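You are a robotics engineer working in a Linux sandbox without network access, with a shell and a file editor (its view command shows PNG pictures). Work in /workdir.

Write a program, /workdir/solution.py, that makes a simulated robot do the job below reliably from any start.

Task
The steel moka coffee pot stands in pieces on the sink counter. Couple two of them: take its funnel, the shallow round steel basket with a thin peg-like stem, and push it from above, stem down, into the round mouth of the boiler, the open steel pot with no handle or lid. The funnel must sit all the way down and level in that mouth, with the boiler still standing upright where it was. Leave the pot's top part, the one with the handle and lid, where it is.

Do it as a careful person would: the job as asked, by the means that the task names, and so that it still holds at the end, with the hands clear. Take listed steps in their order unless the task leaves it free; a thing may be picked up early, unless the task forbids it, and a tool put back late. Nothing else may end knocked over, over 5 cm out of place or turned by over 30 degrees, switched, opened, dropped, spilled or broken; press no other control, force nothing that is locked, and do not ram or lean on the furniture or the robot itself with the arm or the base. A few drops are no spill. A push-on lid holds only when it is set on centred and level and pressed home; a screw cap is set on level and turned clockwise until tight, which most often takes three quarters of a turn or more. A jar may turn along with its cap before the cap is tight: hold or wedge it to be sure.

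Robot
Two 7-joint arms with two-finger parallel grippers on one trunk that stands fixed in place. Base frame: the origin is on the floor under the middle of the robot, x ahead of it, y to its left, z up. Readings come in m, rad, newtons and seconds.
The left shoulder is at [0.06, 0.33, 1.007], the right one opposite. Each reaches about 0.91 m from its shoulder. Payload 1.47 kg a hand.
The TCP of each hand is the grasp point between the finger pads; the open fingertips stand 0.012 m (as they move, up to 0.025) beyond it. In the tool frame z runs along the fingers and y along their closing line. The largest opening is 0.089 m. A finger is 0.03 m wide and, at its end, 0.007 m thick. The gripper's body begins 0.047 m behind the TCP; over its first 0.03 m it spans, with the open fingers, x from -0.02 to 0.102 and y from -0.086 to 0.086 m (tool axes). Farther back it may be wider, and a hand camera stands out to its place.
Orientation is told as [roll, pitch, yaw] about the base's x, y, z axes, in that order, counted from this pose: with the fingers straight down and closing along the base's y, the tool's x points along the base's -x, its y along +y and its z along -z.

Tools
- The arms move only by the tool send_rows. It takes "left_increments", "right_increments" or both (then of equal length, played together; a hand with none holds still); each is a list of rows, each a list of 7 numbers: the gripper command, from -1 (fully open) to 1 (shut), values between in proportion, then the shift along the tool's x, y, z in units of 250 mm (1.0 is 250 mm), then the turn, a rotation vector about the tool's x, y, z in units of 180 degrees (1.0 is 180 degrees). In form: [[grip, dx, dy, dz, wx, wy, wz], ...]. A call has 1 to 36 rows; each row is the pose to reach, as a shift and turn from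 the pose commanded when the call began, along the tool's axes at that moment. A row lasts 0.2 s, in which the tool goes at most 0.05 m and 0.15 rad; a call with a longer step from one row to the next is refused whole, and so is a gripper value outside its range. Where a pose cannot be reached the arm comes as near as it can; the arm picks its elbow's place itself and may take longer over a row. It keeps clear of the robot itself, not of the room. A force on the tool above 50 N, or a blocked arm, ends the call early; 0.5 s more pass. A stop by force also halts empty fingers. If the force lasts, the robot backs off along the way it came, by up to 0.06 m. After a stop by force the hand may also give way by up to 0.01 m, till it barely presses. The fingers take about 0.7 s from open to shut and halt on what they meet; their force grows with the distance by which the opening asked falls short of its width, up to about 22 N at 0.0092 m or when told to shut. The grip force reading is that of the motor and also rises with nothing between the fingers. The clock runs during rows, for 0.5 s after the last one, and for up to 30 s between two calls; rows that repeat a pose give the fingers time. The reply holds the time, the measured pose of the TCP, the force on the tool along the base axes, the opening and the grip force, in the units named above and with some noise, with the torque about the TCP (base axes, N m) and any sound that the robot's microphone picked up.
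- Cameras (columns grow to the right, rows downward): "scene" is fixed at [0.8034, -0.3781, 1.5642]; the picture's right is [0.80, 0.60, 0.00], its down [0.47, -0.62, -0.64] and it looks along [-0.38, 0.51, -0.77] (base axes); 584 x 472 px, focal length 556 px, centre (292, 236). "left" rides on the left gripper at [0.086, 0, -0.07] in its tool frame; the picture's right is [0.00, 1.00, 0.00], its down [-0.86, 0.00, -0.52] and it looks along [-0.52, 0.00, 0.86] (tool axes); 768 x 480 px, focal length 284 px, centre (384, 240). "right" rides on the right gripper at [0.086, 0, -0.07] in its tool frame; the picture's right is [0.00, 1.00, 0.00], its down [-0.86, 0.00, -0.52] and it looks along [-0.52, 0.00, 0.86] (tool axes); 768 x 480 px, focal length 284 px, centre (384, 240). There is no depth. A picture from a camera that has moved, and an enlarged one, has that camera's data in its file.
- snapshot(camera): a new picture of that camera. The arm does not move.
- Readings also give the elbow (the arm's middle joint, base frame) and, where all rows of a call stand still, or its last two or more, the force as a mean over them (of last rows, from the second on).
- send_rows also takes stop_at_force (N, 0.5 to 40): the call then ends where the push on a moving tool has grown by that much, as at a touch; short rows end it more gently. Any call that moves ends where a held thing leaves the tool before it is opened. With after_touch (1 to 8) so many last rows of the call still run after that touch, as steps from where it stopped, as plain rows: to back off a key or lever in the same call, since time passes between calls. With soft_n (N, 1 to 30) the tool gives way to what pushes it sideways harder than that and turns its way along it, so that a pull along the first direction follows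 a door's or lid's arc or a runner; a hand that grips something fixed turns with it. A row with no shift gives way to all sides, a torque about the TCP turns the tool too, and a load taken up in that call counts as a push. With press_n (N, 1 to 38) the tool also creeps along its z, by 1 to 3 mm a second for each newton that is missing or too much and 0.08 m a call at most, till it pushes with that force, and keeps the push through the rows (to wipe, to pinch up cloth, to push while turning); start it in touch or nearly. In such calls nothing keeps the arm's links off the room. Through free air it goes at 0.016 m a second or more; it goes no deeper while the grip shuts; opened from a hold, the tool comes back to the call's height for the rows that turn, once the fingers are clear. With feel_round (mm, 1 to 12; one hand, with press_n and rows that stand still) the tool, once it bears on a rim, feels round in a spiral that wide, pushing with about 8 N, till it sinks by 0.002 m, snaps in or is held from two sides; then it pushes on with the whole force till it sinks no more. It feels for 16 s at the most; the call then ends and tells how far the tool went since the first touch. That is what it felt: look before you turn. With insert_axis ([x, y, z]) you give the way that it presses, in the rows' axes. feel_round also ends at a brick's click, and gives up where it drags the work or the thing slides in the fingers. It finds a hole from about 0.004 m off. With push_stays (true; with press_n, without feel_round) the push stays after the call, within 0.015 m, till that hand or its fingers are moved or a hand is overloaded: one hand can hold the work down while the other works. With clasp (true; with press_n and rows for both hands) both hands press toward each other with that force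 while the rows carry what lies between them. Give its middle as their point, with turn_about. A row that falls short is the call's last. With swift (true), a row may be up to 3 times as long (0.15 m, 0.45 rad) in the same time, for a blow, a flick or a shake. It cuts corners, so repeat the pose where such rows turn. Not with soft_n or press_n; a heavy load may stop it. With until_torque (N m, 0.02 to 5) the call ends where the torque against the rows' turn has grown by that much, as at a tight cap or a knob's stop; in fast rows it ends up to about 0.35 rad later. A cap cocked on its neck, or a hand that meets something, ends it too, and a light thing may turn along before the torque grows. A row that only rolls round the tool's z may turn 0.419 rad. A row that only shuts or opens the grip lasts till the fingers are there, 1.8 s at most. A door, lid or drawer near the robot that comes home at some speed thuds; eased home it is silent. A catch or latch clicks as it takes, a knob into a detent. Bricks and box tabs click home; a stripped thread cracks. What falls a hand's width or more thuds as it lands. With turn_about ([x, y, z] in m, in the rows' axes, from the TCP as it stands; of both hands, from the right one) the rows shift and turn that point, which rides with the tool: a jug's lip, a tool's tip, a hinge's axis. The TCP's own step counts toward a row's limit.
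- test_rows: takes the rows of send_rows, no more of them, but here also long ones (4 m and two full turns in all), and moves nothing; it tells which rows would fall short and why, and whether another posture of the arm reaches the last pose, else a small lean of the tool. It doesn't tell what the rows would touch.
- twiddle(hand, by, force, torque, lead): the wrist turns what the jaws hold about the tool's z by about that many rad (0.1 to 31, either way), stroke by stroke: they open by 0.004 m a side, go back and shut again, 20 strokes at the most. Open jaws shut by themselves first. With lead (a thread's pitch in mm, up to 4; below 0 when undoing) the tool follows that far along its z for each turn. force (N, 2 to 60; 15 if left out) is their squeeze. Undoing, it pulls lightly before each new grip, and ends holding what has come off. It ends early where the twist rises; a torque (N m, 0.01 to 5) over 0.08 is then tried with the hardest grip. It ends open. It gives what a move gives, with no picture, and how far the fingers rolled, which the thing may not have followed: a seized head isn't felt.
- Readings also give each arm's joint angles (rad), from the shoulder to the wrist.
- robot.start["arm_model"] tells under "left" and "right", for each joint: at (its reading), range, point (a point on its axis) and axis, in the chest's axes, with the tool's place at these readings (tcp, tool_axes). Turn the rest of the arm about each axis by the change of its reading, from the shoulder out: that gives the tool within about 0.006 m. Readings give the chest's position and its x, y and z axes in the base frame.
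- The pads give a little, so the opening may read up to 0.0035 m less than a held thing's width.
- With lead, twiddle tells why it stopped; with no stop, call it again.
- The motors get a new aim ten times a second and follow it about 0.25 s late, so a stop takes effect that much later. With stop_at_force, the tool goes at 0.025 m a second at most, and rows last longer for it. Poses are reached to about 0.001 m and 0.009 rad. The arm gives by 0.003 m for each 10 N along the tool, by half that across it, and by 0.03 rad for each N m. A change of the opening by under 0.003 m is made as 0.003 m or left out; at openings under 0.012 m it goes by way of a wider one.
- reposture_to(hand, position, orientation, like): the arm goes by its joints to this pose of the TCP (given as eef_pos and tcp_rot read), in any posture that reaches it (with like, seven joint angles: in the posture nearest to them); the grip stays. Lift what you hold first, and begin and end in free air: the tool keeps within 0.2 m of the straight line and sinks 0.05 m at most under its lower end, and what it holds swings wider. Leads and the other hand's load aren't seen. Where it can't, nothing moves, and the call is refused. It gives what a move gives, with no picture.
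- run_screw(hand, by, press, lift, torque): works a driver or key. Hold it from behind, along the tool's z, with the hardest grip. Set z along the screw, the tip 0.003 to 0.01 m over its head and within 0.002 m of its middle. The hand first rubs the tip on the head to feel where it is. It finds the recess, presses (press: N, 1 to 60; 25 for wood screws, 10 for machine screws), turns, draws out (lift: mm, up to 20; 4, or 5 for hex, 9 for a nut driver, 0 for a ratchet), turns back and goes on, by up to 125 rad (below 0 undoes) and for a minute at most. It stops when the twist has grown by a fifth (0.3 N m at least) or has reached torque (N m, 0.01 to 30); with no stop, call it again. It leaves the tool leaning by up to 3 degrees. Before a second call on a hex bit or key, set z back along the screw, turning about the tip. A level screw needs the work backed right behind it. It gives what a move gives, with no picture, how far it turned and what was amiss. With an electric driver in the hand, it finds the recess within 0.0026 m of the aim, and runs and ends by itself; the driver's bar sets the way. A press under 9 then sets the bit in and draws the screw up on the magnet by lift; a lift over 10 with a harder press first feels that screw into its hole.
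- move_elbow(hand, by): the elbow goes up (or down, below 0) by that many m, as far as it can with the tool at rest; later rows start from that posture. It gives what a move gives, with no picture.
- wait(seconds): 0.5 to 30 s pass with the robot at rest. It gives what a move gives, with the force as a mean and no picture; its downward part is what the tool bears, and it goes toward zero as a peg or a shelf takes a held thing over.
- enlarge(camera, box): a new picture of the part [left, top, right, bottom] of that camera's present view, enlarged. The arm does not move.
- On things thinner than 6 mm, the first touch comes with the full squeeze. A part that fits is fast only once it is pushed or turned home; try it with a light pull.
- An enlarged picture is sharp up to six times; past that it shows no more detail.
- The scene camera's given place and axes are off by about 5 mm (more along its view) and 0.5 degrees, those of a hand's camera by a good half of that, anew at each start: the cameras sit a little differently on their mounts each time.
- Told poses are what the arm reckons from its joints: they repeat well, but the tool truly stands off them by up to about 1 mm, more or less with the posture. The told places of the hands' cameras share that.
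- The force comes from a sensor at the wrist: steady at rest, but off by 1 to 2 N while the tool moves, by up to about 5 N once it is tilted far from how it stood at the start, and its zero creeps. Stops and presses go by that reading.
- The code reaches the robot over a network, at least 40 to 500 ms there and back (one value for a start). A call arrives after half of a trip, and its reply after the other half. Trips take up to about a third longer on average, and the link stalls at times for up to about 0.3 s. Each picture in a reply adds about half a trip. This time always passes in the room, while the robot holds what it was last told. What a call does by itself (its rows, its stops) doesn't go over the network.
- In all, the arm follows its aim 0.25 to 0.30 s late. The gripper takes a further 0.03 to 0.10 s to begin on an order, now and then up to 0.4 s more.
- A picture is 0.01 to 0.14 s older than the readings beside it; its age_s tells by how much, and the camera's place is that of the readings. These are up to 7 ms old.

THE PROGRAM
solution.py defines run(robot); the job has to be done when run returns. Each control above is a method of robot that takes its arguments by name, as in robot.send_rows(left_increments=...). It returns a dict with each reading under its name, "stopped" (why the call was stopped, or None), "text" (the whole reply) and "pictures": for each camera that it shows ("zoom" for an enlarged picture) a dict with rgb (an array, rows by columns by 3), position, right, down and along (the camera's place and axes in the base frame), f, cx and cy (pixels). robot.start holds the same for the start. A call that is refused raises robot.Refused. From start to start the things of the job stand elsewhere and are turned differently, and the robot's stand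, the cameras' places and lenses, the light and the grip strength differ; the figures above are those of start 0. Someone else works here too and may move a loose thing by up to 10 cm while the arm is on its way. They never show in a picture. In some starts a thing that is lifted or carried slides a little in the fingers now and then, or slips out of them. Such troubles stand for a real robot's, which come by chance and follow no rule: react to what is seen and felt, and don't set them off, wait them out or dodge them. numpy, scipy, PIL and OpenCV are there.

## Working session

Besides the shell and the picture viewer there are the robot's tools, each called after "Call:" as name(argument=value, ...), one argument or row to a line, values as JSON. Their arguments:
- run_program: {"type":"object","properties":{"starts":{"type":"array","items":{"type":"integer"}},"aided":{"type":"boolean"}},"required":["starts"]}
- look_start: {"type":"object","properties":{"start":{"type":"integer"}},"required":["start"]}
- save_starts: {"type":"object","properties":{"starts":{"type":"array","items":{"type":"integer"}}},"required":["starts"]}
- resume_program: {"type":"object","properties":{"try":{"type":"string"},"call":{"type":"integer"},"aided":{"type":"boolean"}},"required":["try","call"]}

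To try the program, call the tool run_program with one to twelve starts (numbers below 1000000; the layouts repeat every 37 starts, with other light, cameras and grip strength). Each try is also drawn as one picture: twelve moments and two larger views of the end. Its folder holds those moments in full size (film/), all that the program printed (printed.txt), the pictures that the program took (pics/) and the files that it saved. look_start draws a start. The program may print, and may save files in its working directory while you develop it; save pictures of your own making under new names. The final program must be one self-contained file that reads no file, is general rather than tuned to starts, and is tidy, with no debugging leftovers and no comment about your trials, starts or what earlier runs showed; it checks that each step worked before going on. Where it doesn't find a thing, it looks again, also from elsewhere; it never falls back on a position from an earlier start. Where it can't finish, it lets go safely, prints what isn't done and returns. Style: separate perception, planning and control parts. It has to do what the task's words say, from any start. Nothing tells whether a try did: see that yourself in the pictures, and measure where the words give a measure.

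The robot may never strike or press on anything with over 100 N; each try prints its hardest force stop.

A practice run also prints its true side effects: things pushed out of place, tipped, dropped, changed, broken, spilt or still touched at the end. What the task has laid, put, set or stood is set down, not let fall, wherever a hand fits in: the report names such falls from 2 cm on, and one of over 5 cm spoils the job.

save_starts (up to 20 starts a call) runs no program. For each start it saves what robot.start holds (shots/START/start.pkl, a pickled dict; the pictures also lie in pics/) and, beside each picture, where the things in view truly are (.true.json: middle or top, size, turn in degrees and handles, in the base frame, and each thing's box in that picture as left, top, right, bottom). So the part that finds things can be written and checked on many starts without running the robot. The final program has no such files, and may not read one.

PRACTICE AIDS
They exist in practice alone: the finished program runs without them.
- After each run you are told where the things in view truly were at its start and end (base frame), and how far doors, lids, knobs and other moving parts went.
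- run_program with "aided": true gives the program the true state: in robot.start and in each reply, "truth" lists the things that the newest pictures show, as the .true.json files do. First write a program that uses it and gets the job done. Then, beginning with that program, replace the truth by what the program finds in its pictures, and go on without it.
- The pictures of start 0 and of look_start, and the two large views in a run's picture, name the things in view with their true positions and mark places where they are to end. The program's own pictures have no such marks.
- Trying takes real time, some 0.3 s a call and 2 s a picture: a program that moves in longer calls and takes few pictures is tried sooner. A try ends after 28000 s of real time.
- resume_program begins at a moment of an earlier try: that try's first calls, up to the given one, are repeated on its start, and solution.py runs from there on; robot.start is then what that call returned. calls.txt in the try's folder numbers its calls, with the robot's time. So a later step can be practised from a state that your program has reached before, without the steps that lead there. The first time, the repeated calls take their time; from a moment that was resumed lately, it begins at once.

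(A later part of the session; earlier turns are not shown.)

```bash
cd /workdir; cat src/f_control.py src/g_job.py; cat dev/shim.py dev/x6.py dev/x10.py dev/t35.py
```

```text
# ----------------------------------------------------------------------------------------------------
# Control: rows for the arms
# ----------------------------------------------------------------------------------------------------

OPEN, SHUT = -1.0, 1.0
MOST_ROWS = 36


class Setback(Exception):
    """A step did not work; the job may go on after a new look."""


class Arms:
    """Moves the hands and keeps their newest readings."""

    def __init__(self, robot):
        self.robot = robot
        self.readings = dict(robot.start)
        self.grips = dict.fromkeys(HANDS, OPEN)

    def pose(self, hand):
        return tool_pose(self.readings, hand)

    def width(self, hand):
        return self.readings[hand + "_gripper_width"]

    def wrist_angle(self, hand):
        return self.readings[hand + "_joint angles"][6]

    def holds_something(self, hand):
        """Lets fingers that are told to shut come to rest, and tells whether something is between them."""
        if self.grips[hand] == OPEN:
            return False
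        self.grip(hand, SHUT)
        return self.width(hand) > 0.005

    def rows(self, tracks, first=0):
        """One call's rows for lists of poses, from the given row on; a hand stays where its list ends."""
        numbers = range(first, min(first + MOST_ROWS, max(map(len, tracks.values()))))
        rows = {}
        for hand, track in tracks.items():
            steps = [self.pose(hand).inverse() @ track[min(number, len(track) - 1)] for number in numbers]
            rows[hand + "_increments"] = [[self.grips[hand], *(step.at / 0.25).tolist(),
                                           *(Rotation.from_matrix(step.axes).as_rotvec() / np.pi).tolist()]
                                          for step in steps]
        return rows

    def can_follow(self, paths):
        return "fall short" not in self.robot.test_rows(**self.rows(paths))["text"]

    def send(self, paths, step=0.04, **options):
        """Leads each hand through its list of poses. Returns why the move was stopped, or None."""
        tracks = {hand: route(hand, [self.pose(hand), *path], step) for hand, path in paths.items()}
        for first in range(0, max(map(len, tracks.values())), MOST_ROWS):
            self.readings.update(self.robot.send_rows(**self.rows(tracks, first), **options))
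            if self.readings["stopped"] or "out of reach" in self.readings["text"]:
                break
        return self.readings["stopped"]

    def move_both(self, paths, step=0.04):
        stopped = self.send(paths, step)
        if stopped:
            raise Setback(f"a move was stopped: {stopped}")
        for hand, path in paths.items():
            self.check_arrival(hand, path[-1])

    def check_arrival(self, hand, aim):
        if np.linalg.norm(self.pose(hand).at - aim.at) > 0.008 or self.pose(hand).angle_to(aim) > 0.1:
            raise Setback(f"the {hand} hand fell short of its aim")

    def move(self, hand, *path, step=0.04):
        self.move_both({hand: path}, step)

    def creep(self, hand, *path):
        """Moves slowly, and stops at anything in the way. Tells whether the way was free."""
        return not self.send({hand: path}, 0.005, stop_at_force=4)

    def touch(self, hand, depth, force):
        """Lowers the hand by `depth` at most, until it pushes with `force`. Tells whether it was stopped."""
        return bool(self.send({hand: [self.pose(hand).shifted(-depth * UP)]}, 0.002, stop_at_force=force))

    def grip(self, hand, command):
        self.grips[hand] = command
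        self.send({hand: [self.pose(hand)]})


# ----------------------------------------------------------------------------------------------------
# The job
# ----------------------------------------------------------------------------------------------------

MOST_ATTEMPTS = 14
LEVEL_TILT = np.radians(5)


def other(hand):
    return HANDS[1 - HANDS.index(hand)]


class Job:
    """Looks, plans and acts in turn. After any setback it empties the hand and begins again with a new look."""

    def __init__(self, robot):
        self.arms, self.eyes = Arms(robot), Eyes(robot)
        self.hand = HANDS[0]
        self.room = self.held = None
        self.tried_picks = []
        self.sidesteps = cycle(SIDESTEPS)

    @property
    def tool(self):
        return self.arms.pose(self.hand)

    def do(self):
        for number in range(MOST_ATTEMPTS):
            try:
                if self.attempt(untouched=number == 0):
                    return
            except Setback as setback:
                print(f"Looking again, as {setback}.")
            self.let_go()
        raise Failure("several attempts did not get it there")

    def attempt(self, untouched):
        """Seats the funnel, or lays it down another way if no grasp suits the boiler. Tells whether it is seated."""
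        funnel = self.survey(untouched)
        if self.is_in_boiler(funnel):
            self.arms.move_both(self.paths(self.hand, [above(self.hand, funnel.at, CARRY_HEIGHT)]))
        else:
            plan = self.choose_plan(funnel)
            self.arms.move_both(self.paths(self.hand, [plan.way.start]))
            if plan.way.seat is None:
                self.pick(funnel, plan)
                self.lay_down([plan.way])
                return False
            self.room.boiler = self.see(BOILER, self.room.boiler, 0.016)
            watch = Watch(self.eyes, (other(self.hand), "scene"), self.room.boiler)
            self.pick(funnel, plan)
            self.insert(plan.way.seat.axes, watch)
        self.push_home()
        return True

    def is_in_boiler(self, funnel):
        return flat_distance(funnel.at, self.room.boiler.at) < 0.02

    def survey(self, untouched):
        """Finds the boiler and the sink, and returns the funnel's pose. An untouched funnel is likely to stand."""
        for place in LOOKOUTS:
            self.go_to_lookout(place)
            views = [self.eyes.look(camera) for camera in (*HANDS, "scene")]
            sink, boiler = find_sink(views), self.eyes.search(views, BOILER, UPRIGHT_BOILER)
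            missing = "boiler" if boiler is None else "sink" if sink is None else "funnel"
            if missing == "funnel":
                self.room = Room(sink, boiler)
                standing = self.eyes.search(views, FUNNEL, UPRIGHT_FUNNEL) if untouched else None
                funnel = standing or self.find_fallen()
                if funnel:
                    return funnel
        raise Failure(f"the {missing} was not found")

    def go_to_lookout(self, place):
        arms = self.arms
        arms.send({hand: way_to_lookout(hand, arms.pose(hand), arms.wrist_angle(hand), place) for hand in HANDS})

    def paths(self, hand, path):
        """One hand's path, with the other hand going out of its way."""
        return {hand: path, other(hand): [watch_post(other(hand), self.room.boiler)]}

    def find_fallen(self):
        """The search from near by, for a funnel that stands or lies anywhere on the counter or in the sink."""
        sightings = []
        for hand, tools, corners in self.room.landing_areas(next(self.sidesteps)):
            sightings.append(fit_fallen_funnel([self.look_from(hand, tool) for tool in tools], corners))
            if sightings[-1].score > CLEAR_SCORE:
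                break
        seen = best_of(sightings, 1)[0]
        may_be_boilers_rim = self.is_in_boiler(seen.pose)
        return seen.pose if seen.score > (SURE_SCORE if may_be_boilers_rim else FAIR_SCORE) else None

    def look_from(self, hand, tool):
        self.arms.send(self.paths(hand, [tool]))
        return self.eyes.look(hand)

    def choose_plan(self, funnel):
        """The best plan that the arm can follow. Its hand becomes the working one."""
        for plan in islice(Planner(self.room).plans(funnel, self.tried_picks), 150):
            if self.arms.can_follow(self.paths(plan.hand, plan.path)):
                self.hand = plan.hand
                self.tried_picks.append(plan.pick)
                return plan
        raise Failure("no hand can take it where it is")

    def see(self, model, guess, reach, tilts=False):
        """The part's pose near the guess, measured with the working hand's camera."""
        seen = self.eyes.track(self.eyes.look(self.hand), model, [guess], reach, reach / 2, tilts)
        if seen.score < SURE_SCORE:
            raise Setback(f"the {model.name} is not where it was expected")
        return seen.pose

    def pick(self, funnel, plan):
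        """Comes down on the funnel, with two more looks on the way, takes it and lifts it."""
        hand, aim = self.hand, plan.pick
        self.arms.move(hand, lifted(aim))
        try:
            self.descend(backed_off(aim, CARRY_HEIGHT))
            for far, near, reach in ((CARRY_HEIGHT, 0.05, 0.013), (0.05, 0, 0.005)):
                seen = self.see(FUNNEL, funnel, reach, tilts=funnel.tilt > 0)
                funnel, aim = seen, following(aim, funnel, seen)
                self.descend(backed_off(aim, far), backed_off(aim, near))
            self.held = self.tool.inverse() @ funnel
            self.arms.grip(hand, SHUT)
            self.check_width(plan.grasp.width)
        except Setback:
            self.arms.grip(hand, OPEN)
            raise
        self.arms.move(hand, backed_off(aim, CARRY_HEIGHT), lifted(aim), step=0.025)
        self.check_width(plan.grasp.width)

    def descend(self, *path):
        self.arms.creep(self.hand, *path)
        self.arms.check_arrival(self.hand, path[-1])

    def check_width(self, width):
        if abs(self.arms.width(self.hand) - width) > 0.007:
            raise Setback("the funnel is not between the fingers")

    def check_hold(self):
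        """Measures how the funnel sits in the fingers, and returns its pose in the room."""
        self.check_width(2 * FUNNEL_BORE)
        guesses = [self.tool @ pose for pose in slid_poses(self.held)]
        seen = self.eyes.track(self.eyes.look(self.hand), FUNNEL, guesses, 0.006, 0.004, True)
        if seen.score < FAIR_SCORE:
            raise Setback("the funnel is not seen in the fingers")
        self.held = self.tool.inverse() @ seen.pose
        return seen.pose

    def is_lined_up(self):
        """Whether both the rim and the foot of the held funnel are on the boiler's axis."""
        funnel, boiler = self.check_hold(), self.room.boiler
        foot = funnel.at - FUNNEL_HEIGHT * funnel.z
        return flat_distance(funnel.at, boiler.at) < 0.0018 and flat_distance(foot, boiler.at) < 0.0028

    def insert(self, axes, watch):
        """Lowers the funnel into the boiler until the fingers meet the boiler's rim, and lets go of it there."""
        hand, seat = self.hand, Pose(self.room.boiler.at, axes)
        self.check_hold()
        self.arms.move(hand, holding(self.held, seat.shifted(CARRY_HEIGHT * UP)), step=0.035)
        self.check_hold()
        if not watch.sees_no_change():
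            raise Setback("the boiler has been moved")
        for _ in range(6):
            aim = holding(self.held, seat)
            aim = aim.shifted((max(seat.at[2] - aim.place(PAD_CORNER)[2], 0) + 0.008) * UP)
            if not self.arms.creep(hand, aim.at_height(self.tool.at[2]), aim):
                self.arms.move(hand, self.tool.shifted(0.01 * UP))
                self.check_hold()
            elif self.is_lined_up() and self.arms.touch(hand, 0.016, force=3):
                self.arms.move(hand, self.tool.shifted(0.001 * UP))
                if self.is_lined_up():
                    self.arms.grip(hand, OPEN)
                    return
        raise Setback("the funnel does not go into the boiler")

    def look_into_boiler(self):
        """Rises over the boiler, and returns the pose of the funnel in it."""
        boiler = self.room.boiler
        self.arms.move(self.hand, self.tool.at_height(max(self.tool.at[2], boiler.at[2] + 0.05)),
                       above(self.hand, boiler.at, 0.075), step=0.025)
        view = self.eyes.look(self.hand)
        boiler = self.eyes.track(view, BOILER, [boiler], 0.015, 0.004)
        funnel = self.eyes.track(view, FUNNEL, [boiler.pose], 0.006, tilts=True)
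        if min(boiler.score, funnel.score) < SURE_SCORE or flat_distance(funnel.pose.at, boiler.pose.at) > 0.0055:
            raise Setback("the funnel is not seen in the boiler")
        self.room.boiler = boiler.pose
        return funnel.pose

    def press(self, funnel):
        """Pushes on the floor of the basket with shut fingers, and draws a leaning funnel upright by it.

        Tells whether that floor is all the way down.
        """
        hand = self.hand
        self.arms.grip(hand, SHUT)
        aim = above(hand, funnel.at, 0)
        aim = aim.shifted(-aim.axes @ SHUT_FINGERTIP)
        self.arms.move(hand, aim.shifted(0.02 * UP), step=0.012)
        touched = self.arms.touch(hand, 0.055, force=6)
        depth = funnel.at[2] - self.tool.place(SHUT_FINGERTIP)[2]
        if touched and funnel.tilt > LEVEL_TILT / 2:
            upright = (FUNNEL_HEIGHT - BASKET_DEPTH) * (UP - funnel.z)
            self.arms.move(hand, self.tool.shifted(upright - 0.001 * UP), step=0.002)
        self.arms.move(hand, self.tool.at_height(aim.at[2] + 0.04), step=0.02)
        self.arms.grip(hand, OPEN)
        if not touched:
            raise Setback("no funnel is felt in the boiler")
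        return depth > BASKET_DEPTH - 0.005

    def push_home(self):
        """Pushes the funnel in the boiler until it is felt to be down and seen to be level."""
        funnel = self.look_into_boiler()
        for _ in range(3):
            is_down = self.press(funnel)
            funnel = self.look_into_boiler()
            if is_down and funnel.tilt < LEVEL_TILT:
                return
        raise Failure("it stays " + ("tilted" if is_down else "high") + " in the boiler's mouth when pushed")

    def lay_down(self, ways):
        """Lowers the held funnel until it bears on something, at the end of the first way that the arm can go."""
        path = next((way.path for way in ways if self.arms.can_follow({self.hand: way.path})), None)
        try:
            if path:
                self.arms.move(self.hand, *path[:-1], step=0.035)
                self.descend(path[-1].shifted(0.025 * UP))
        except Setback as setback:
            print(f"The free spot was not reached, as {setback}.")
        if self.arms.holds_something(self.hand):
            self.arms.touch(self.hand, self.tool.at[2] - COUNTER_HEIGHT + SINK_DEPTH, force=3)
            self.arms.grip(self.hand, OPEN)

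    def let_go(self):
        """Lays down what the hand still holds, and raises the open hand."""
        hand = self.hand
        if self.arms.holds_something(hand):
            self.arms.send({hand: [lifted(self.tool)]}, step=0.025)
            views = [self.eyes.look(camera) for camera in (other(hand), "scene")]
            self.room.boiler = self.eyes.search(views, BOILER, UPRIGHT_BOILER) or self.room.boiler
            self.lay_down(islice(Planner(self.room).ways_down(hand, self.held), 20))
        self.arms.send({hand: [lifted(self.tool)]}, step=0.02)
        self.arms.grip(hand, OPEN)


def run(robot):
    job = Job(robot)
    try:
        job.do()
        print("The funnel sits all the way down and level in the boiler.")
    except (Failure, robot.Refused) as failure:
        print(f"Not done: the funnel is not seated in the boiler, as {failure}.")
        job.let_go()
    job.go_to_lookout(LOOKOUTS[0])


# ---- dev shim ----
import pickle, builtins, traceback
np.set_printoptions(suppress=True, precision=4, linewidth=200)
_trace = open('trace.txt', 'w')
def log(*a): builtins.print(*a, file=_trace, flush=True)
def print(*a): log("PRINT", *a)
TRUTH = {}; LOG = []; SAVE = globals().get('SAVE', False)
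def _truth(r):
    for x in r.get('truth') or []:
        if 'centre' in x and x['name'] in ('moka funnel', 'moka pot'): TRUTH[x['name'][5]] = x
def _t(k):
    x = TRUTH.get(k)
    return f"{k}{x['centre']} t{x['tilt']}" if x else ''
class Spy:
    def __init__(s, robot): s.r = robot; s.start = robot.start; s.Refused = robot.Refused; s.n = 0; _truth(robot.start)
    def __getattr__(s, name):
        def call(**kw):
            r = getattr(s.r, name)(**kw); _truth(r); s.n += 1
            if name in ('send_rows', 'reposture_to'):
                for h in HANDS:
                    if h + '_increments' in kw or kw.get('hand') == h:
                        log(s.n, f"t={r['clock']:.1f}", h[0], len(kw.get(h + '_increments', [])), np.array(r[h + '_eef_pos']), 'F', r[h + '_force'], 'w', r[h + '_gripper_width'], r[h + '_gripper_force'], _t('f'), _t('p'), (r['stopped'] or '')[:90], 'REACH' if 'out of reach' in r['text'] else '', *[l for l in r['text'].split('\n') if 'sound' in l.lower()][:1])
            elif SAVE and r.get('pictures'):
                LOG.append((s.n, kw.get('camera'), {k: dict(p, rgb=cv2.imencode('.png', p['rgb'])[1]) for k, p in r['pictures'].items()}, dict(TRUTH)))
            return r
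        return call
_track = Eyes.track
def _tr(self, view, model, guesses, *a, **k):
    s = _track(self, view, model, guesses, *a, **k); camera = view.camera; x = TRUTH.get('f' if model is FUNNEL else 'p')
    e = ((s.pose.at - s.pose.z * (.043 if model is FUNNEL else .045) - x['centre']) * 1e3).round(1) if x else ''
    log('   ', self.robot.n, 'see', camera, model.name, round(s.score, 2), s.pose.at, 'tilt', round(np.degrees(angle_between(s.pose.z, UP)), 1), 'err', e)
    return s
Eyes.track = _tr
_fff = fit_fallen_funnel
def fit_fallen_funnel(views, corners):
    s = _fff(views, corners); log('FALLEN', round(s.score, 2), s.pose.at, 'tilt', round(np.degrees(s.pose.tilt)), 'err', int(1e3 * np.linalg.norm(s.pose.at - .043 * s.pose.z - TRUTH['f']['centre']))); return s
_choose = Job.choose_plan
def _ch(self, funnel):
    n = self.arms.robot.n; P = _choose(self, funnel); h = P.grasp.held
    log('PLAN', P.hand, 'direct' if P.way.seat else 'regrasp', 'w', P.grasp.width, 'alpha', int(np.degrees(np.arctan2(h.z[0], -h.z[2]))), 'head', int(np.degrees(np.arctan2(P.pick.axes[0, 1], -P.pick.axes[1, 1]))), 'lean', int(np.degrees(np.arcsin(P.pick.axes[2, 0]))), 'slant', int(np.degrees(np.arcsin(P.pick.axes[2, 1]))), 'tests', self.arms.robot.n - n, 'at', (funnel.at - self.room.sink + [.643, .343, .85]).round(2), _t('f'))
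    return P
Job.choose_plan = _ch
_run = run
def run(robot):
    try: _run(Spy(robot))
    except Exception: log(traceback.format_exc()); raise
    finally:
        log('END', _t('f'), _t('p'))
        if SAVE: pickle.dump(LOG, open('log.pkl', 'wb'))

SAVE = True
_insert = Job.insert
def _drop(self, *a):
    Job.insert = _insert
    arms = self.arms; s = arms.robot.start
    rng = np.random.default_rng(int(abs(s["left_eef_pos"][0] * 1e4 + s["right_eef_pos"][2] * 1e6)))
    t = self.tool; at = t.at * [1, 1, 0]; u = rng.random()
    if self.hand == "left" and u < 0.4: at = (self.room.sink + [rng.uniform(-.09, .05), rng.uniform(-.14, -.0), 0]) * [1, 1, 0]
    elif u > .75: at = (at + self.room.boiler.at * [1, 1, 0]) / 2
    arms.send({self.hand: [t.shifted(at - t.at * [1, 1, 0]), Pose(at + (0.95 + (rng.uniform(0.01, .1) if u < .75 else .1)) * UP, Rotation.from_rotvec(rng.normal(0, .15, 3)).as_matrix() @ t.axes)]})
    arms.grip(self.hand, OPEN); arms.robot.wait(seconds=2)
    raise Setback("INJECTED DROP")
Job.insert = _drop

SAVE = False
_grip = Arms.grip
_lined = Job.is_lined_up
_insert = Job.insert
def _ins(self, axes, watch):
    arms = self.arms; s = arms.robot.start
    rng = np.random.default_rng(int(abs(s["left_eef_pos"][0] * 1e4 + s["right_eef_pos"][2] * 1e6)))
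    def grip(a, hand, command):
        if command == OPEN:
            Arms.grip = _grip
            f = self.tool @ self.held; h = rng.uniform(0, 6.28); t = np.radians(rng.uniform(3.5, 5.5)); log("CROOKED", np.degrees(h), np.degrees(t))
            R = Rotation.from_rotvec(t * np.array([np.cos(h), np.sin(h), 0])).as_matrix(); c = f.at - 0.02 * UP
            a.send({hand: [self.tool.shifted(0.003 * UP), Pose(c + R @ (self.tool.at - c) + 0.003 * UP, R @ self.tool.axes)]}, 0.003)
        _grip(a, hand, command)
    Arms.grip = grip
    try: _insert(self, axes, watch)
    finally: Arms.grip = _grip
Job.insert = _ins
import sys,time,pickle,glob,re; sys.path.insert(0,'dev')
exec(''.join(open(f).read() for f in sorted(glob.glob('src/[a-e]_*.py'))))
np.set_printoptions(suppress=True, precision=4, linewidth=200)
_L={}
def load(d):
    if d not in _L: _L.clear(); _L[d]={n:(cam,p,tr) for n,cam,p,tr in pickle.load(open(d+'/log.pkl','rb'))}
    return _L[d]
def view(d,n,err=np.zeros(3)):
    cam,pics,tr=load(d)[n]; p=dict(pics.get(cam) or pics['zoom']); p['rgb']=cv2.imdecode(p['rgb'],1); v=View(cam,p,err); v.rgb=p['rgb']; return v,tr
def crop(v,at,half=.065,size=420,poses=()):
    c=v.project(at); h=half*v.pixels_per_metre(at); k=size/2/h
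    M=np.array([[k,0,size/2-k*c[0]],[0,k,size/2-k*c[1]]]); im=cv2.warpAffine(v.rgb,M,(size,size),flags=cv2.INTER_CUBIC)
    for model,pose,col in poses:
        for q in v.project(pose.place(model.edges(pose.inverse().place(v.eye))[:,0])): cv2.circle(im,tuple((M@[*q,1]).round().astype(int)),1,col,-1)
    return im
if __name__=='__main__':
    ims=[]
    for d,n,at in (('runs/038_start188',205,[.664,-.031,1.013]),('runs/038_start188',207,[.616,-.172,1.084]),('runs/038_start188',211,[.616,-.172,.976]),('runs/038_start154',80,[.644,-.181,.94])):
        v,tr=view(d,n); ims.append(crop(v,np.array(at)))
    cv2.imwrite('dev/o.png',np.hstack(ims)[:,:,::-1])
```

```bash
cd /workdir; grep -n "" runs/038_start154/trace.txt | sed -n 75,125p | cut -c1-230
```

```text
75:81 t=149.1 l 3 [ 0.6561 -0.1704  1.0595] F [0.0, 0.0, -0.7] w 0.0888 0.1 f[0.641, -0.188, 0.9] t19 p[0.642, -0.182, 0.898] t3  
76:82 t=150.0 l 1 [ 0.656  -0.1705  1.0597] F [0.0, -0.2, -0.4] w 0.0888 0.0 f[0.641, -0.188, 0.9] t19 p[0.642, -0.182, 0.898] t3  
77:83 t=153.7 l 14 [0.4205 0.2507 1.1797] F [0.6, -0.6, -0.5] w 0.0888 0.1 f[0.641, -0.188, 0.9] t19 p[0.642, -0.182, 0.898] t3  
78:83 t=153.7 r 14 [ 0.4203 -0.2501  1.1803] F [0.3, 0.2, 0.3] w 0.0888 0.0 f[0.641, -0.188, 0.9] t19 p[0.642, -0.182, 0.898] t3  
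79:    87 see left boiler 0.64 [ 0.6463 -0.1888  0.9392] tilt 0.0 err [ 4.3 -6.8 -3.8]
80:    88 see right boiler 0.67 [ 0.654  -0.1791  0.9288] tilt 0.0 err [ 12.    2.9 -14.2]
81:    89 see scene boiler 0.72 [ 0.6485 -0.1798  0.9411] tilt 0.0 err [ 6.5  2.2 -1.9]
82:90 t=160.5 l 8 [0.6038 0.0034 1.1191] F [-0.8, -0.4, -0.4] w 0.0888 0.1 f[0.641, -0.188, 0.9] t19 p[0.642, -0.182, 0.898] t3  
83:90 t=160.5 r 8 [ 0.3593 -0.5003  1.1988] F [0.3, 0.2, 0.3] w 0.0888 0.1 f[0.641, -0.188, 0.9] t19 p[0.642, -0.182, 0.898] t3  
84:92 t=162.4 l 4 [0.6631 0.1438 1.1209] F [-0.8, -1.0, 0.0] w 0.0888 0.0 f[0.641, -0.188, 0.9] t19 p[0.642, -0.182, 0.898] t3  
85:92 t=162.4 r 4 [ 0.3604 -0.4997  1.2006] F [0.1, -0.1, 0.3] w 0.0888 0.1 f[0.641, -0.188, 0.9] t19 p[0.642, -0.182, 0.898] t3  
86:94 t=165.0 l 4 [0.6034 0.2834 1.101 ] F [-0.1, -0.2, -0.5] w 0.0888 0.1 f[0.641, -0.188, 0.9] t19 p[0.642, -0.182, 0.898] t3  
87:94 t=165.0 r 4 [ 0.3593 -0.4999  1.1993] F [0.1, 0.0, 0.1] w 0.0888 0.0 f[0.641, -0.188, 0.9] t19 p[0.642, -0.182, 0.898] t3  
88:FALLEN 0.4 [ 0.6493 -0.1837  0.9352] tilt 20 err 18
89:96 t=188.3 l 5 [0.702  0.3547 0.9799] F [-0.1, -0.9, -0.3] w 0.0888 0.1 f[0.641, -0.188, 0.9] t19 p[0.642, -0.182, 0.898] t3  
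90:96 t=188.3 r 5 [ 0.3603 -0.5003  1.2005] F [0.1, 0.1, 0.5] w 0.0888 0.1 f[0.641, -0.188, 0.9] t19 p[0.642, -0.182, 0.898] t3  
91:98 t=190.9 l 4 [0.6136 0.4449 0.9992] F [0.1, -0.3, -0.1] w 0.0888 0.0 f[0.641, -0.188, 0.9] t19 p[0.642, -0.182, 0.898] t3  
92:98 t=190.9 r 4 [ 0.3604 -0.5001  1.1996] F [0.1, 0.2, 0.2] w 0.0888 0.1 f[0.641, -0.188, 0.9] t19 p[0.642, -0.182, 0.898] t3  
93:100 t=193.3 l 3 [0.6932 0.5245 0.9795] F [-0.5, -0.3, -0.6] w 0.0888 0.1 f[0.641, -0.188, 0.9] t19 p[0.642, -0.182, 0.898] t3  
94:100 t=193.3 r 3 [ 0.3597 -0.5     1.2003] F [0.0, -0.2, 0.4] w 0.0888 0.1 f[0.641, -0.188, 0.9] t19 p[0.642, -0.182, 0.898] t3  
95:FALLEN 0.41 [0.6544 0.3108 0.7414] tilt 73 err 507
96:102 t=204.5 l 11 [0.3599 0.4985 1.2011] F [0.3, -0.5, -0.1] w 0.0888 0.2 f[0.641, -0.188, 0.9] t19 p[0.642, -0.182, 0.898] t3  
97:102 t=204.5 r 11 [ 0.5624 -0.3058  1.1189] F [0.3, 0.3, 0.2] w 0.0888 0.0 f[0.641, -0.188, 0.9] t19 p[0.642, -0.182, 0.898] t3  
98:104 t=206.3 l 4 [0.3603 0.5006 1.2003] F [-0.2, -0.2, -0.5] w 0.0888 0.1 f[0.641, -0.188, 0.9] t19 p[0.642, -0.182, 0.898] t3  
99:104 t=206.3 r 4 [ 0.6227 -0.1753  1.1304] F [0.2, -0.6, 0.8] w 0.0888 0.1 f[0.641, -0.188, 0.9] t19 p[0.642, -0.182, 0.898] t3  
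100:106 t=208.2 l 4 [0.3599 0.4992 1.1999] F [0.1, -0.3, -0.1] w 0.0888 0.1 f[0.641, -0.188, 0.9] t19 p[0.642, -0.182, 0.898] t3  
101:106 t=208.2 r 4 [ 0.5636 -0.057   1.1188] F [0.4, -0.4, -0.1] w 0.0888 0.1 f[0.641, -0.188, 0.9] t19 p[0.642, -0.182, 0.898] t3  
102:FALLEN 0.66 [ 0.6497 -0.1748  0.9453] tilt 11 err 8
103:108 t=223.8 l 19 [ 0.6506 -0.1742  1.0675] F [-0.5, -0.7, -0.1] w 0.0888 0.1 f[0.641, -0.188, 0.9] t19 p[0.642, -0.182, 0.898] t3  
104:108 t=223.8 r 19 [ 0.3608 -0.5     1.2017] F [-0.2, 0.1, 0.4] w 0.0888 0.2 f[0.641, -0.188, 0.9] t19 p[0.642, -0.182, 0.898] t3  
105:109 t=225.4 l 4 [ 0.6539 -0.1795  1.0029] F [-0.2, 0.0, -0.8] w 0.0888 0.0 f[0.641, -0.188, 0.9] t19 p[0.642, -0.182, 0.898] t3  
106:    110 see left boiler 0.84 [ 0.6435 -0.1813  0.9414] tilt 0.0 err [ 1.5  0.7 -1.6]
107:    110 see left funnel 0.78 [ 0.6493 -0.1763  0.9414] tilt 19.1 err [-0.   0.4  0.7]
108:PRINT Looking again, as the funnel is not seen in the boiler.
109:111 t=227.4 l 3 [ 0.6542 -0.1789  1.0595] F [0.1, 0.0, -0.4] w 0.0888 0.1 f[0.641, -0.188, 0.9] t19 p[0.642, -0.182, 0.898] t3  
110:112 t=228.3 l 1 [ 0.6543 -0.1788  1.06  ] F [0.1, -0.2, 0.1] w 0.0888 0.0 f[0.641, -0.188, 0.9] t19 p[0.642, -0.182, 0.898] t3  
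111:113 t=232.6 l 14 [0.419  0.2484 1.1799] F [-0.1, -0.6, -0.4] w 0.0888 0.1 f[0.641, -0.188, 0.9] t19 p[0.642, -0.182, 0.898] t3  
112:113 t=232.6 r 14 [ 0.4204 -0.2498  1.1794] F [0.1, 0.1, 0.2] w 0.0888 0.2 f[0.641, -0.188, 0.9] t19 p[0.642, -0.182, 0.898] t3  
113:    117 see left boiler 0.61 [ 0.6458 -0.1883  0.9395] tilt 0.0 err [ 3.8 -6.3 -3.5]
114:    118 see right boiler 0.65 [ 0.6541 -0.1789  0.9285] tilt 0.0 err [ 12.1   3.1 -14.5]
115:    119 see scene boiler 0.72 [ 0.6485 -0.1795  0.9414] tilt 0.0 err [ 6.5  2.5 -1.6]
116:120 t=239.9 l 10 [ 0.5651 -0.0938  1.1209] F [0.3, -0.4, -0.8] w 0.0888 0.0 f[0.641, -0.188, 0.9] t19 p[0.642, -0.182, 0.898] t3  
117:120 t=239.9 r 10 [ 0.3593 -0.4998  1.1995] F [0.4, 0.0, 0.2] w 0.0888 0.1 f[0.641, -0.188, 0.9] t19 p[0.642, -0.182, 0.898] t3  
118:122 t=241.8 l 4 [0.6213 0.0442 1.1192] F [-0.3, 0.0, -0.3] w 0.0888 0.1 f[0.641, -0.188, 0.9] t19 p[0.642, -0.182, 0.898] t3  
119:122 t=241.8 r 4 [ 0.3596 -0.4997  1.2006] F [0.4, 0.1, 0.0] w 0.0888 0.0 f[0.641, -0.188, 0.9] t19 p[0.642, -0.182, 0.898] t3  
120:124 t=243.7 l 4 [0.5628 0.1837 1.0995] F [-0.5, -0.3, -0.5] w 0.0888 0.0 f[0.641, -0.188, 0.9] t19 p[0.642, -0.182, 0.898] t3  
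121:124 t=243.7 r 4 [ 0.3607 -0.5006  1.1991] F [0.3, -0.2, 0.0] w 0.0888 0.0 f[0.641, -0.188, 0.9] t19 p[0.642, -0.182, 0.898] t3  
122:FALLEN 0.54 [ 0.6487 -0.1754  0.9496] tilt 17 err 18
123:126 t=266.6 l 5 [0.6634 0.2533 0.9804] F [-0.2, -0.5, -0.3] w 0.0888 0.0 f[0.641, -0.188, 0.9] t19 p[0.642, -0.182, 0.898] t3  
124:126 t=266.6 r 5 [ 0.3594 -0.5     1.2009] F [0.3, 0.2, 0.1] w 0.0888 0.0 f[0.641, -0.188, 0.9] t19 p[0.642, -0.182, 0.898] t3  
125:128 t=269.2 l 4 [0.574  0.3435 0.9999] F [-0.1, -0.6, -0.2] w 0.0888 0.1 f[0.641, -0.188, 0.9] t19 p[0.642, -0.182, 0.898] t3  
```

```bash
cd /workdir; cat dev/t36.py; grep -n "" runs/038_start188/trace.txt | awk -F: '$1>=225 && $1<=300' | cut -c1-230
```

```text
exec(open('dev/t35.py').read().split("if __name__")[0])
d='runs/038_start188'; ims=[]
for n,rim in ((205,[.664,-.031,1.0145]),(207,[.6145,-.1725,1.084]),(211,[.614,-.172,.976])):
    v,tr=view(d,n); c=np.array(tr['f']['centre']); z=unit(np.array(rim)-c)
    true=Pose(c+.043*z,tipped(bearing(np.zeros(3),z),angle_between(z,UP)))
    out=[]
    for slide in (0,.01,.02):
        s=fit(v,FUNNEL,[Pose(true.at-slide*true.z,true.axes)],.006,.004,True)
        out.append(s); print(n,slide,round(s.score,3),'along',round((true.at-s.pose.at)@true.z*1e3,1),'tilt diff',round(np.degrees(angle_between(true.z,s.pose.z)),1))
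    ims.append(crop(v,true.at,poses=[(FUNNEL,out[0].pose,(0,255,0)),(FUNNEL,out[2].pose,(255,0,0))],size=520))
cv2.imwrite('dev/o.png',np.hstack(ims)[:,:,::-1])
225:245 t=474.9 r 4 [ 0.3603 -0.5002  1.1995] F [-1.3, -0.7, -0.9] w 0.0887 0.0 f[0.612, -0.165, 0.897] t19 p[0.614, -0.172, 0.895] t0  
226:FALLEN 0.47 [ 0.62   -0.1814  0.9281] tilt 20 err 32
227:247 t=499.9 l 5 [0.6571 0.2551 0.9804] F [-0.1, 0.0, 0.3] w 0.0887 0.1 f[0.612, -0.165, 0.897] t19 p[0.614, -0.172, 0.895] t0  
228:247 t=499.9 r 5 [ 0.3596 -0.4998  1.2006] F [-1.2, -0.6, -0.6] w 0.0887 0.1 f[0.612, -0.165, 0.897] t19 p[0.614, -0.172, 0.895] t0  
229:249 t=501.9 l 4 [0.5661 0.3462 1.0002] F [-0.2, 0.2, -0.1] w 0.0887 0.0 f[0.612, -0.165, 0.897] t19 p[0.614, -0.172, 0.895] t0  
230:249 t=501.9 r 4 [ 0.3597 -0.4998  1.1996] F [-1.3, -0.4, -0.5] w 0.0887 0.1 f[0.612, -0.165, 0.897] t19 p[0.614, -0.172, 0.895] t0  
231:251 t=503.8 l 3 [0.6476 0.4257 0.9798] F [-0.1, -0.3, 0.0] w 0.0887 0.0 f[0.612, -0.165, 0.897] t19 p[0.614, -0.172, 0.895] t0  
232:251 t=503.8 r 3 [ 0.3603 -0.4999  1.2007] F [-0.7, -0.5, -0.6] w 0.0887 0.1 f[0.612, -0.165, 0.897] t19 p[0.614, -0.172, 0.895] t0  
233:FALLEN 0.43 [0.6014 0.2147 0.7394] tilt 71 err 401
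234:253 t=515.0 l 10 [0.3598 0.4999 1.1993] F [-0.1, 0.3, 0.0] w 0.0887 0.0 f[0.612, -0.165, 0.897] t19 p[0.614, -0.172, 0.895] t0  
235:253 t=515.0 r 10 [ 0.5167 -0.4037  1.1191] F [-2.2, -0.6, -0.2] w 0.0887 0.1 f[0.612, -0.165, 0.897] t19 p[0.614, -0.172, 0.895] t0  
236:255 t=517.7 l 4 [0.36   0.4996 1.2004] F [0.0, 0.2, 0.2] w 0.0887 0.1 f[0.612, -0.165, 0.897] t19 p[0.614, -0.172, 0.895] t0  
237:255 t=517.7 r 4 [ 0.5764 -0.2752  1.1299] F [-1.8, -0.1, 0.0] w 0.0887 0.2 f[0.612, -0.165, 0.897] t19 p[0.614, -0.172, 0.895] t0  
238:257 t=520.4 l 4 [0.36   0.4996 1.2004] F [0.2, 0.3, 0.2] w 0.0887 0.0 f[0.612, -0.165, 0.897] t19 p[0.614, -0.172, 0.895] t0  
239:257 t=520.4 r 4 [ 0.5183 -0.1537  1.121 ] F [-2.0, -0.3, -0.6] w 0.0887 0.0 f[0.612, -0.165, 0.897] t19 p[0.614, -0.172, 0.895] t0  
240:FALLEN 0.33 [ 0.7847 -0.2345  0.849 ] tilt 177 err 184
241:259 t=535.0 l 9 [0.4993 0.3801 1.1992] F [-0.1, -0.1, 0.0] w 0.0887 0.1 f[0.612, -0.165, 0.897] t19 p[0.614, -0.172, 0.895] t0  
242:259 t=535.0 r 9 [ 0.499 -0.378  1.2  ] F [-1.1, -0.4, -0.3] w 0.0887 0.0 f[0.612, -0.165, 0.897] t19 p[0.614, -0.172, 0.895] t0  
243:    263 see left boiler 0.94 [ 0.6149 -0.1736  0.9366] tilt 0.0 err [ 0.9 -1.6 -3.4]
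244:    264 see right boiler 0.85 [ 0.6139 -0.1723  0.9373] tilt 0.0 err [-0.1 -0.3 -2.7]
245:    265 see scene boiler 0.81 [ 0.6059 -0.1673  0.9464] tilt 0.0 err [-8.1  4.7  6.4]
246:266 t=544.0 l 15 [ 0.5189 -0.1923  1.1214] F [0.1, 0.0, 0.1] w 0.0887 0.1 f[0.612, -0.165, 0.897] t19 p[0.614, -0.172, 0.895] t0  
247:266 t=544.0 r 15 [ 0.3597 -0.4999  1.1992] F [-1.3, -0.8, -0.9] w 0.0887 0.0 f[0.612, -0.165, 0.897] t19 p[0.614, -0.172, 0.895] t0  
248:268 t=545.9 l 4 [ 0.5762 -0.0539  1.1193] F [0.0, -0.2, -0.3] w 0.0887 0.0 f[0.612, -0.165, 0.897] t19 p[0.614, -0.172, 0.895] t0  
249:268 t=545.9 r 4 [ 0.3597 -0.5     1.2004] F [-0.9, -0.4, -1.0] w 0.0887 0.1 f[0.612, -0.165, 0.897] t19 p[0.614, -0.172, 0.895] t0  
250:270 t=548.6 l 4 [0.5172 0.0875 1.1008] F [0.1, 0.1, 0.0] w 0.0887 0.0 f[0.612, -0.165, 0.897] t19 p[0.614, -0.172, 0.895] t0  
251:270 t=548.6 r 4 [ 0.3604 -0.5012  1.2   ] F [-1.0, -0.1, -0.5] w 0.0887 0.1 f[0.612, -0.165, 0.897] t19 p[0.614, -0.172, 0.895] t0  
252:FALLEN 0.49 [ 0.6143 -0.1783  0.9377] tilt 19 err 16
253:272 t=572.0 l 5 [0.6171 0.1563 0.9789] F [0.0, 0.0, 0.3] w 0.0887 0.0 f[0.612, -0.165, 0.897] t19 p[0.614, -0.172, 0.895] t0  
254:272 t=572.0 r 5 [ 0.3594 -0.5001  1.2   ] F [-1.1, -0.2, -0.8] w 0.0887 0.0 f[0.612, -0.165, 0.897] t19 p[0.614, -0.172, 0.895] t0  
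255:274 t=574.0 l 4 [0.527  0.2469 0.9999] F [0.2, 0.0, 0.2] w 0.0887 0.0 f[0.612, -0.165, 0.897] t19 p[0.614, -0.172, 0.895] t0  
256:274 t=574.0 r 4 [ 0.3602 -0.4999  1.2   ] F [-1.2, -0.5, -0.6] w 0.0887 0.0 f[0.612, -0.165, 0.897] t19 p[0.614, -0.172, 0.895] t0  
257:276 t=575.7 l 3 [0.6069 0.3275 0.9804] F [0.1, -0.1, 0.2] w 0.0887 0.0 f[0.612, -0.165, 0.897] t19 p[0.614, -0.172, 0.895] t0  
258:276 t=575.7 r 3 [ 0.3602 -0.5001  1.2   ] F [-1.1, -1.1, -0.9] w 0.0887 0.1 f[0.612, -0.165, 0.897] t19 p[0.614, -0.172, 0.895] t0  
259:FALLEN 0.39 [0.5893 0.3727 0.743 ] tilt 86 err 544
260:278 t=588.2 l 10 [0.3603 0.498  1.1999] F [0.0, 0.3, 0.3] w 0.0887 0.1 f[0.612, -0.165, 0.897] t19 p[0.614, -0.172, 0.895] t0  
261:278 t=588.2 r 10 [ 0.4762 -0.504   1.1193] F [-2.1, -0.2, -0.1] w 0.0887 0.0 f[0.612, -0.165, 0.897] t19 p[0.614, -0.172, 0.895] t0  
262:280 t=590.4 l 4 [0.36   0.4998 1.2   ] F [0.0, 0.0, 0.2] w 0.0887 0.1 f[0.612, -0.165, 0.897] t19 p[0.614, -0.172, 0.895] t0  
263:280 t=590.4 r 4 [ 0.5372 -0.3724  1.1303] F [-2.0, -0.1, -0.2] w 0.0887 0.0 f[0.612, -0.165, 0.897] t19 p[0.614, -0.172, 0.895] t0  
264:282 t=592.5 l 4 [0.36   0.4996 1.2001] F [0.0, 0.1, 0.1] w 0.0887 0.2 f[0.612, -0.165, 0.897] t19 p[0.614, -0.172, 0.895] t0  
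265:282 t=592.5 r 4 [ 0.4765 -0.2527  1.1192] F [-2.0, -0.4, -0.2] w 0.0887 0.0 f[0.612, -0.165, 0.897] t19 p[0.614, -0.172, 0.895] t0  
266:FALLEN 0.32 [ 0.7503 -0.2556  0.8726] tilt 108 err 192
267:284 t=607.7 l 13 [0.3599 0.1703 1.2206] F [0.0, -0.3, 0.2] w 0.0887 0.0 f[0.612, -0.165, 0.897] t19 p[0.614, -0.172, 0.895] t0  
268:284 t=607.7 r 13 [ 0.3606 -0.1698  1.2203] F [-2.2, 0.3, 0.0] w 0.0887 0.0 f[0.612, -0.165, 0.897] t19 p[0.614, -0.172, 0.895] t0  
269:    288 see left boiler 0.89 [ 0.615  -0.1738  0.9357] tilt 0.0 err [ 1.  -1.8 -4.3]
270:    289 see right boiler 0.81 [ 0.6135 -0.1722  0.9375] tilt 0.0 err [-0.5 -0.2 -2.5]
271:    290 see scene boiler 0.81 [ 0.606  -0.1674  0.9465] tilt 0.0 err [-8.   4.6  6.5]
272:291 t=615.5 l 11 [ 0.5651 -0.166   1.1317] F [0.1, -0.2, 0.3] w 0.0887 0.1 f[0.612, -0.165, 0.897] t19 p[0.614, -0.172, 0.895] t0  
273:291 t=615.5 r 11 [ 0.3602 -0.4999  1.1988] F [-1.1, -0.2, -0.6] w 0.0887 0.0 f[0.612, -0.165, 0.897] t19 p[0.614, -0.172, 0.895] t0  
274:293 t=618.1 l 4 [ 0.6263 -0.027   1.1284] F [0.2, -0.1, 0.4] w 0.0887 0.0 f[0.612, -0.165, 0.897] t19 p[0.614, -0.172, 0.895] t0  
275:293 t=618.1 r 4 [ 0.3602 -0.5     1.1999] F [-1.1, -0.4, -0.6] w 0.0887 0.0 f[0.612, -0.165, 0.897] t19 p[0.614, -0.172, 0.895] t0  
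276:295 t=620.2 l 4 [0.5658 0.1141 1.1097] F [0.4, -0.2, 0.3] w 0.0887 0.0 f[0.612, -0.165, 0.897] t19 p[0.614, -0.172, 0.895] t0  
277:295 t=620.2 r 4 [ 0.3602 -0.5003  1.2003] F [-0.8, -0.8, -0.9] w 0.0887 0.0 f[0.612, -0.165, 0.897] t19 p[0.614, -0.172, 0.895] t0  
278:FALLEN 0.43 [ 0.6127 -0.1794  0.9378] tilt 15 err 16
279:297 t=640.8 l 5 [0.6662 0.1849 0.9908] F [0.3, -0.5, 0.3] w 0.0887 0.0 f[0.612, -0.165, 0.897] t19 p[0.614, -0.172, 0.895] t0  
280:297 t=640.8 r 5 [ 0.3596 -0.5002  1.2004] F [-0.9, -0.7, -0.7] w 0.0887 0.0 f[0.612, -0.165, 0.897] t19 p[0.614, -0.172, 0.895] t0  
281:299 t=643.5 l 4 [0.5767 0.2737 1.0084] F [0.2, -0.2, 0.2] w 0.0887 0.1 f[0.612, -0.165, 0.897] t19 p[0.614, -0.172, 0.895] t0  
282:299 t=643.5 r 4 [ 0.3602 -0.4997  1.1997] F [-1.2, -0.5, -0.6] w 0.0887 0.1 f[0.612, -0.165, 0.897] t19 p[0.614, -0.172, 0.895] t0  
283:301 t=645.5 l 3 [0.656  0.3537 0.9906] F [0.2, -0.3, -0.1] w 0.0887 0.2 f[0.612, -0.165, 0.897] t19 p[0.614, -0.172, 0.895] t0  
284:301 t=645.5 r 3 [ 0.3599 -0.4998  1.1999] F [-1.1, -0.5, -0.5] w 0.0887 0.1 f[0.612, -0.165, 0.897] t19 p[0.614, -0.172, 0.895] t0  
285:FALLEN 0.39 [0.5738 0.2655 0.7444] tilt 75 err 462
286:303 t=657.3 l 10 [0.3609 0.5008 1.1995] F [0.3, -0.1, 0.2] w 0.0887 0.2 f[0.612, -0.165, 0.897] t19 p[0.614, -0.172, 0.895] t0  
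287:303 t=657.3 r 10 [ 0.5261 -0.4771  1.1307] F [-2.0, -0.5, -0.3] w 0.0887 0.1 f[0.612, -0.165, 0.897] t19 p[0.614, -0.172, 0.895] t0  
288:305 t=660.0 l 4 [0.3587 0.5003 1.2008] F [0.2, -0.1, 0.1] w 0.0887 0.1 f[0.612, -0.165, 0.897] t19 p[0.614, -0.172, 0.895] t0  
289:305 t=660.0 r 4 [ 0.5862 -0.3453  1.1394] F [-1.9, -0.7, -0.4] w 0.0887 0.0 f[0.612, -0.165, 0.897] t19 p[0.614, -0.172, 0.895] t0  
290:307 t=661.9 l 4 [0.3602 0.4998 1.1998] F [0.4, -0.1, 0.3] w 0.0887 0.1 f[0.612, -0.165, 0.897] t19 p[0.614, -0.172, 0.895] t0  
291:307 t=661.9 r 4 [ 0.5249 -0.2267  1.1307] F [-2.2, -0.3, 0.2] w 0.0887 0.1 f[0.612, -0.165, 0.897] t19 p[0.614, -0.172, 0.895] t0  
292:FALLEN 0.48 [ 0.5548 -0.6044  0.8934] tilt 88 err 451
293:PLAN right regrasp w 0.0126 alpha 125 head 1 lean 35 slant -14 tests 1 at [ 0.5  -0.56  0.89] f[0.612, -0.165, 0.897] t19
294:310 t=678.6 l 7 [0.36   0.4998 1.1997] F [0.4, 0.0, 0.4] w 0.0887 0.0 f[0.612, -0.165, 0.897] t19 p[0.614, -0.172, 0.895] t0  
295:310 t=678.6 r 7 [0.6361 0.0052 1.0505] F [-0.8, -0.6, 0.0] w 0.0887 0.1 f[0.612, -0.165, 0.897] t19 p[0.614, -0.172, 0.895] t0  
296:311 t=682.7 r 17 [ 0.4903 -0.6388  1.0127] F [-1.0, -0.8, -0.6] w 0.0887 0.0 f[0.612, -0.165, 0.897] t19 p[0.614, -0.172, 0.895] t0  
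297:312 t=683.7 r 1 [ 0.492  -0.6386  1.0157] F [-1.5, -0.4, -0.7] w 0.0887 0.1 f[0.612, -0.165, 0.897] t19 p[0.614, -0.172, 0.895] t0  
298:    314 see right funnel 0.36 [ 0.5652 -0.6119  0.8769] tilt 84.0 err [ -89.5 -447.9  -24.6]
299:315 t=685.5 r 1 [ 0.492  -0.6385  1.0156] F [-1.5, -0.5, -0.6] w 0.0887 0.2 f[0.612, -0.165, 0.897] t19 p[0.614, -0.172, 0.895] t0  
300:PRINT Looking again, as the funnel is not where it was expected.
```

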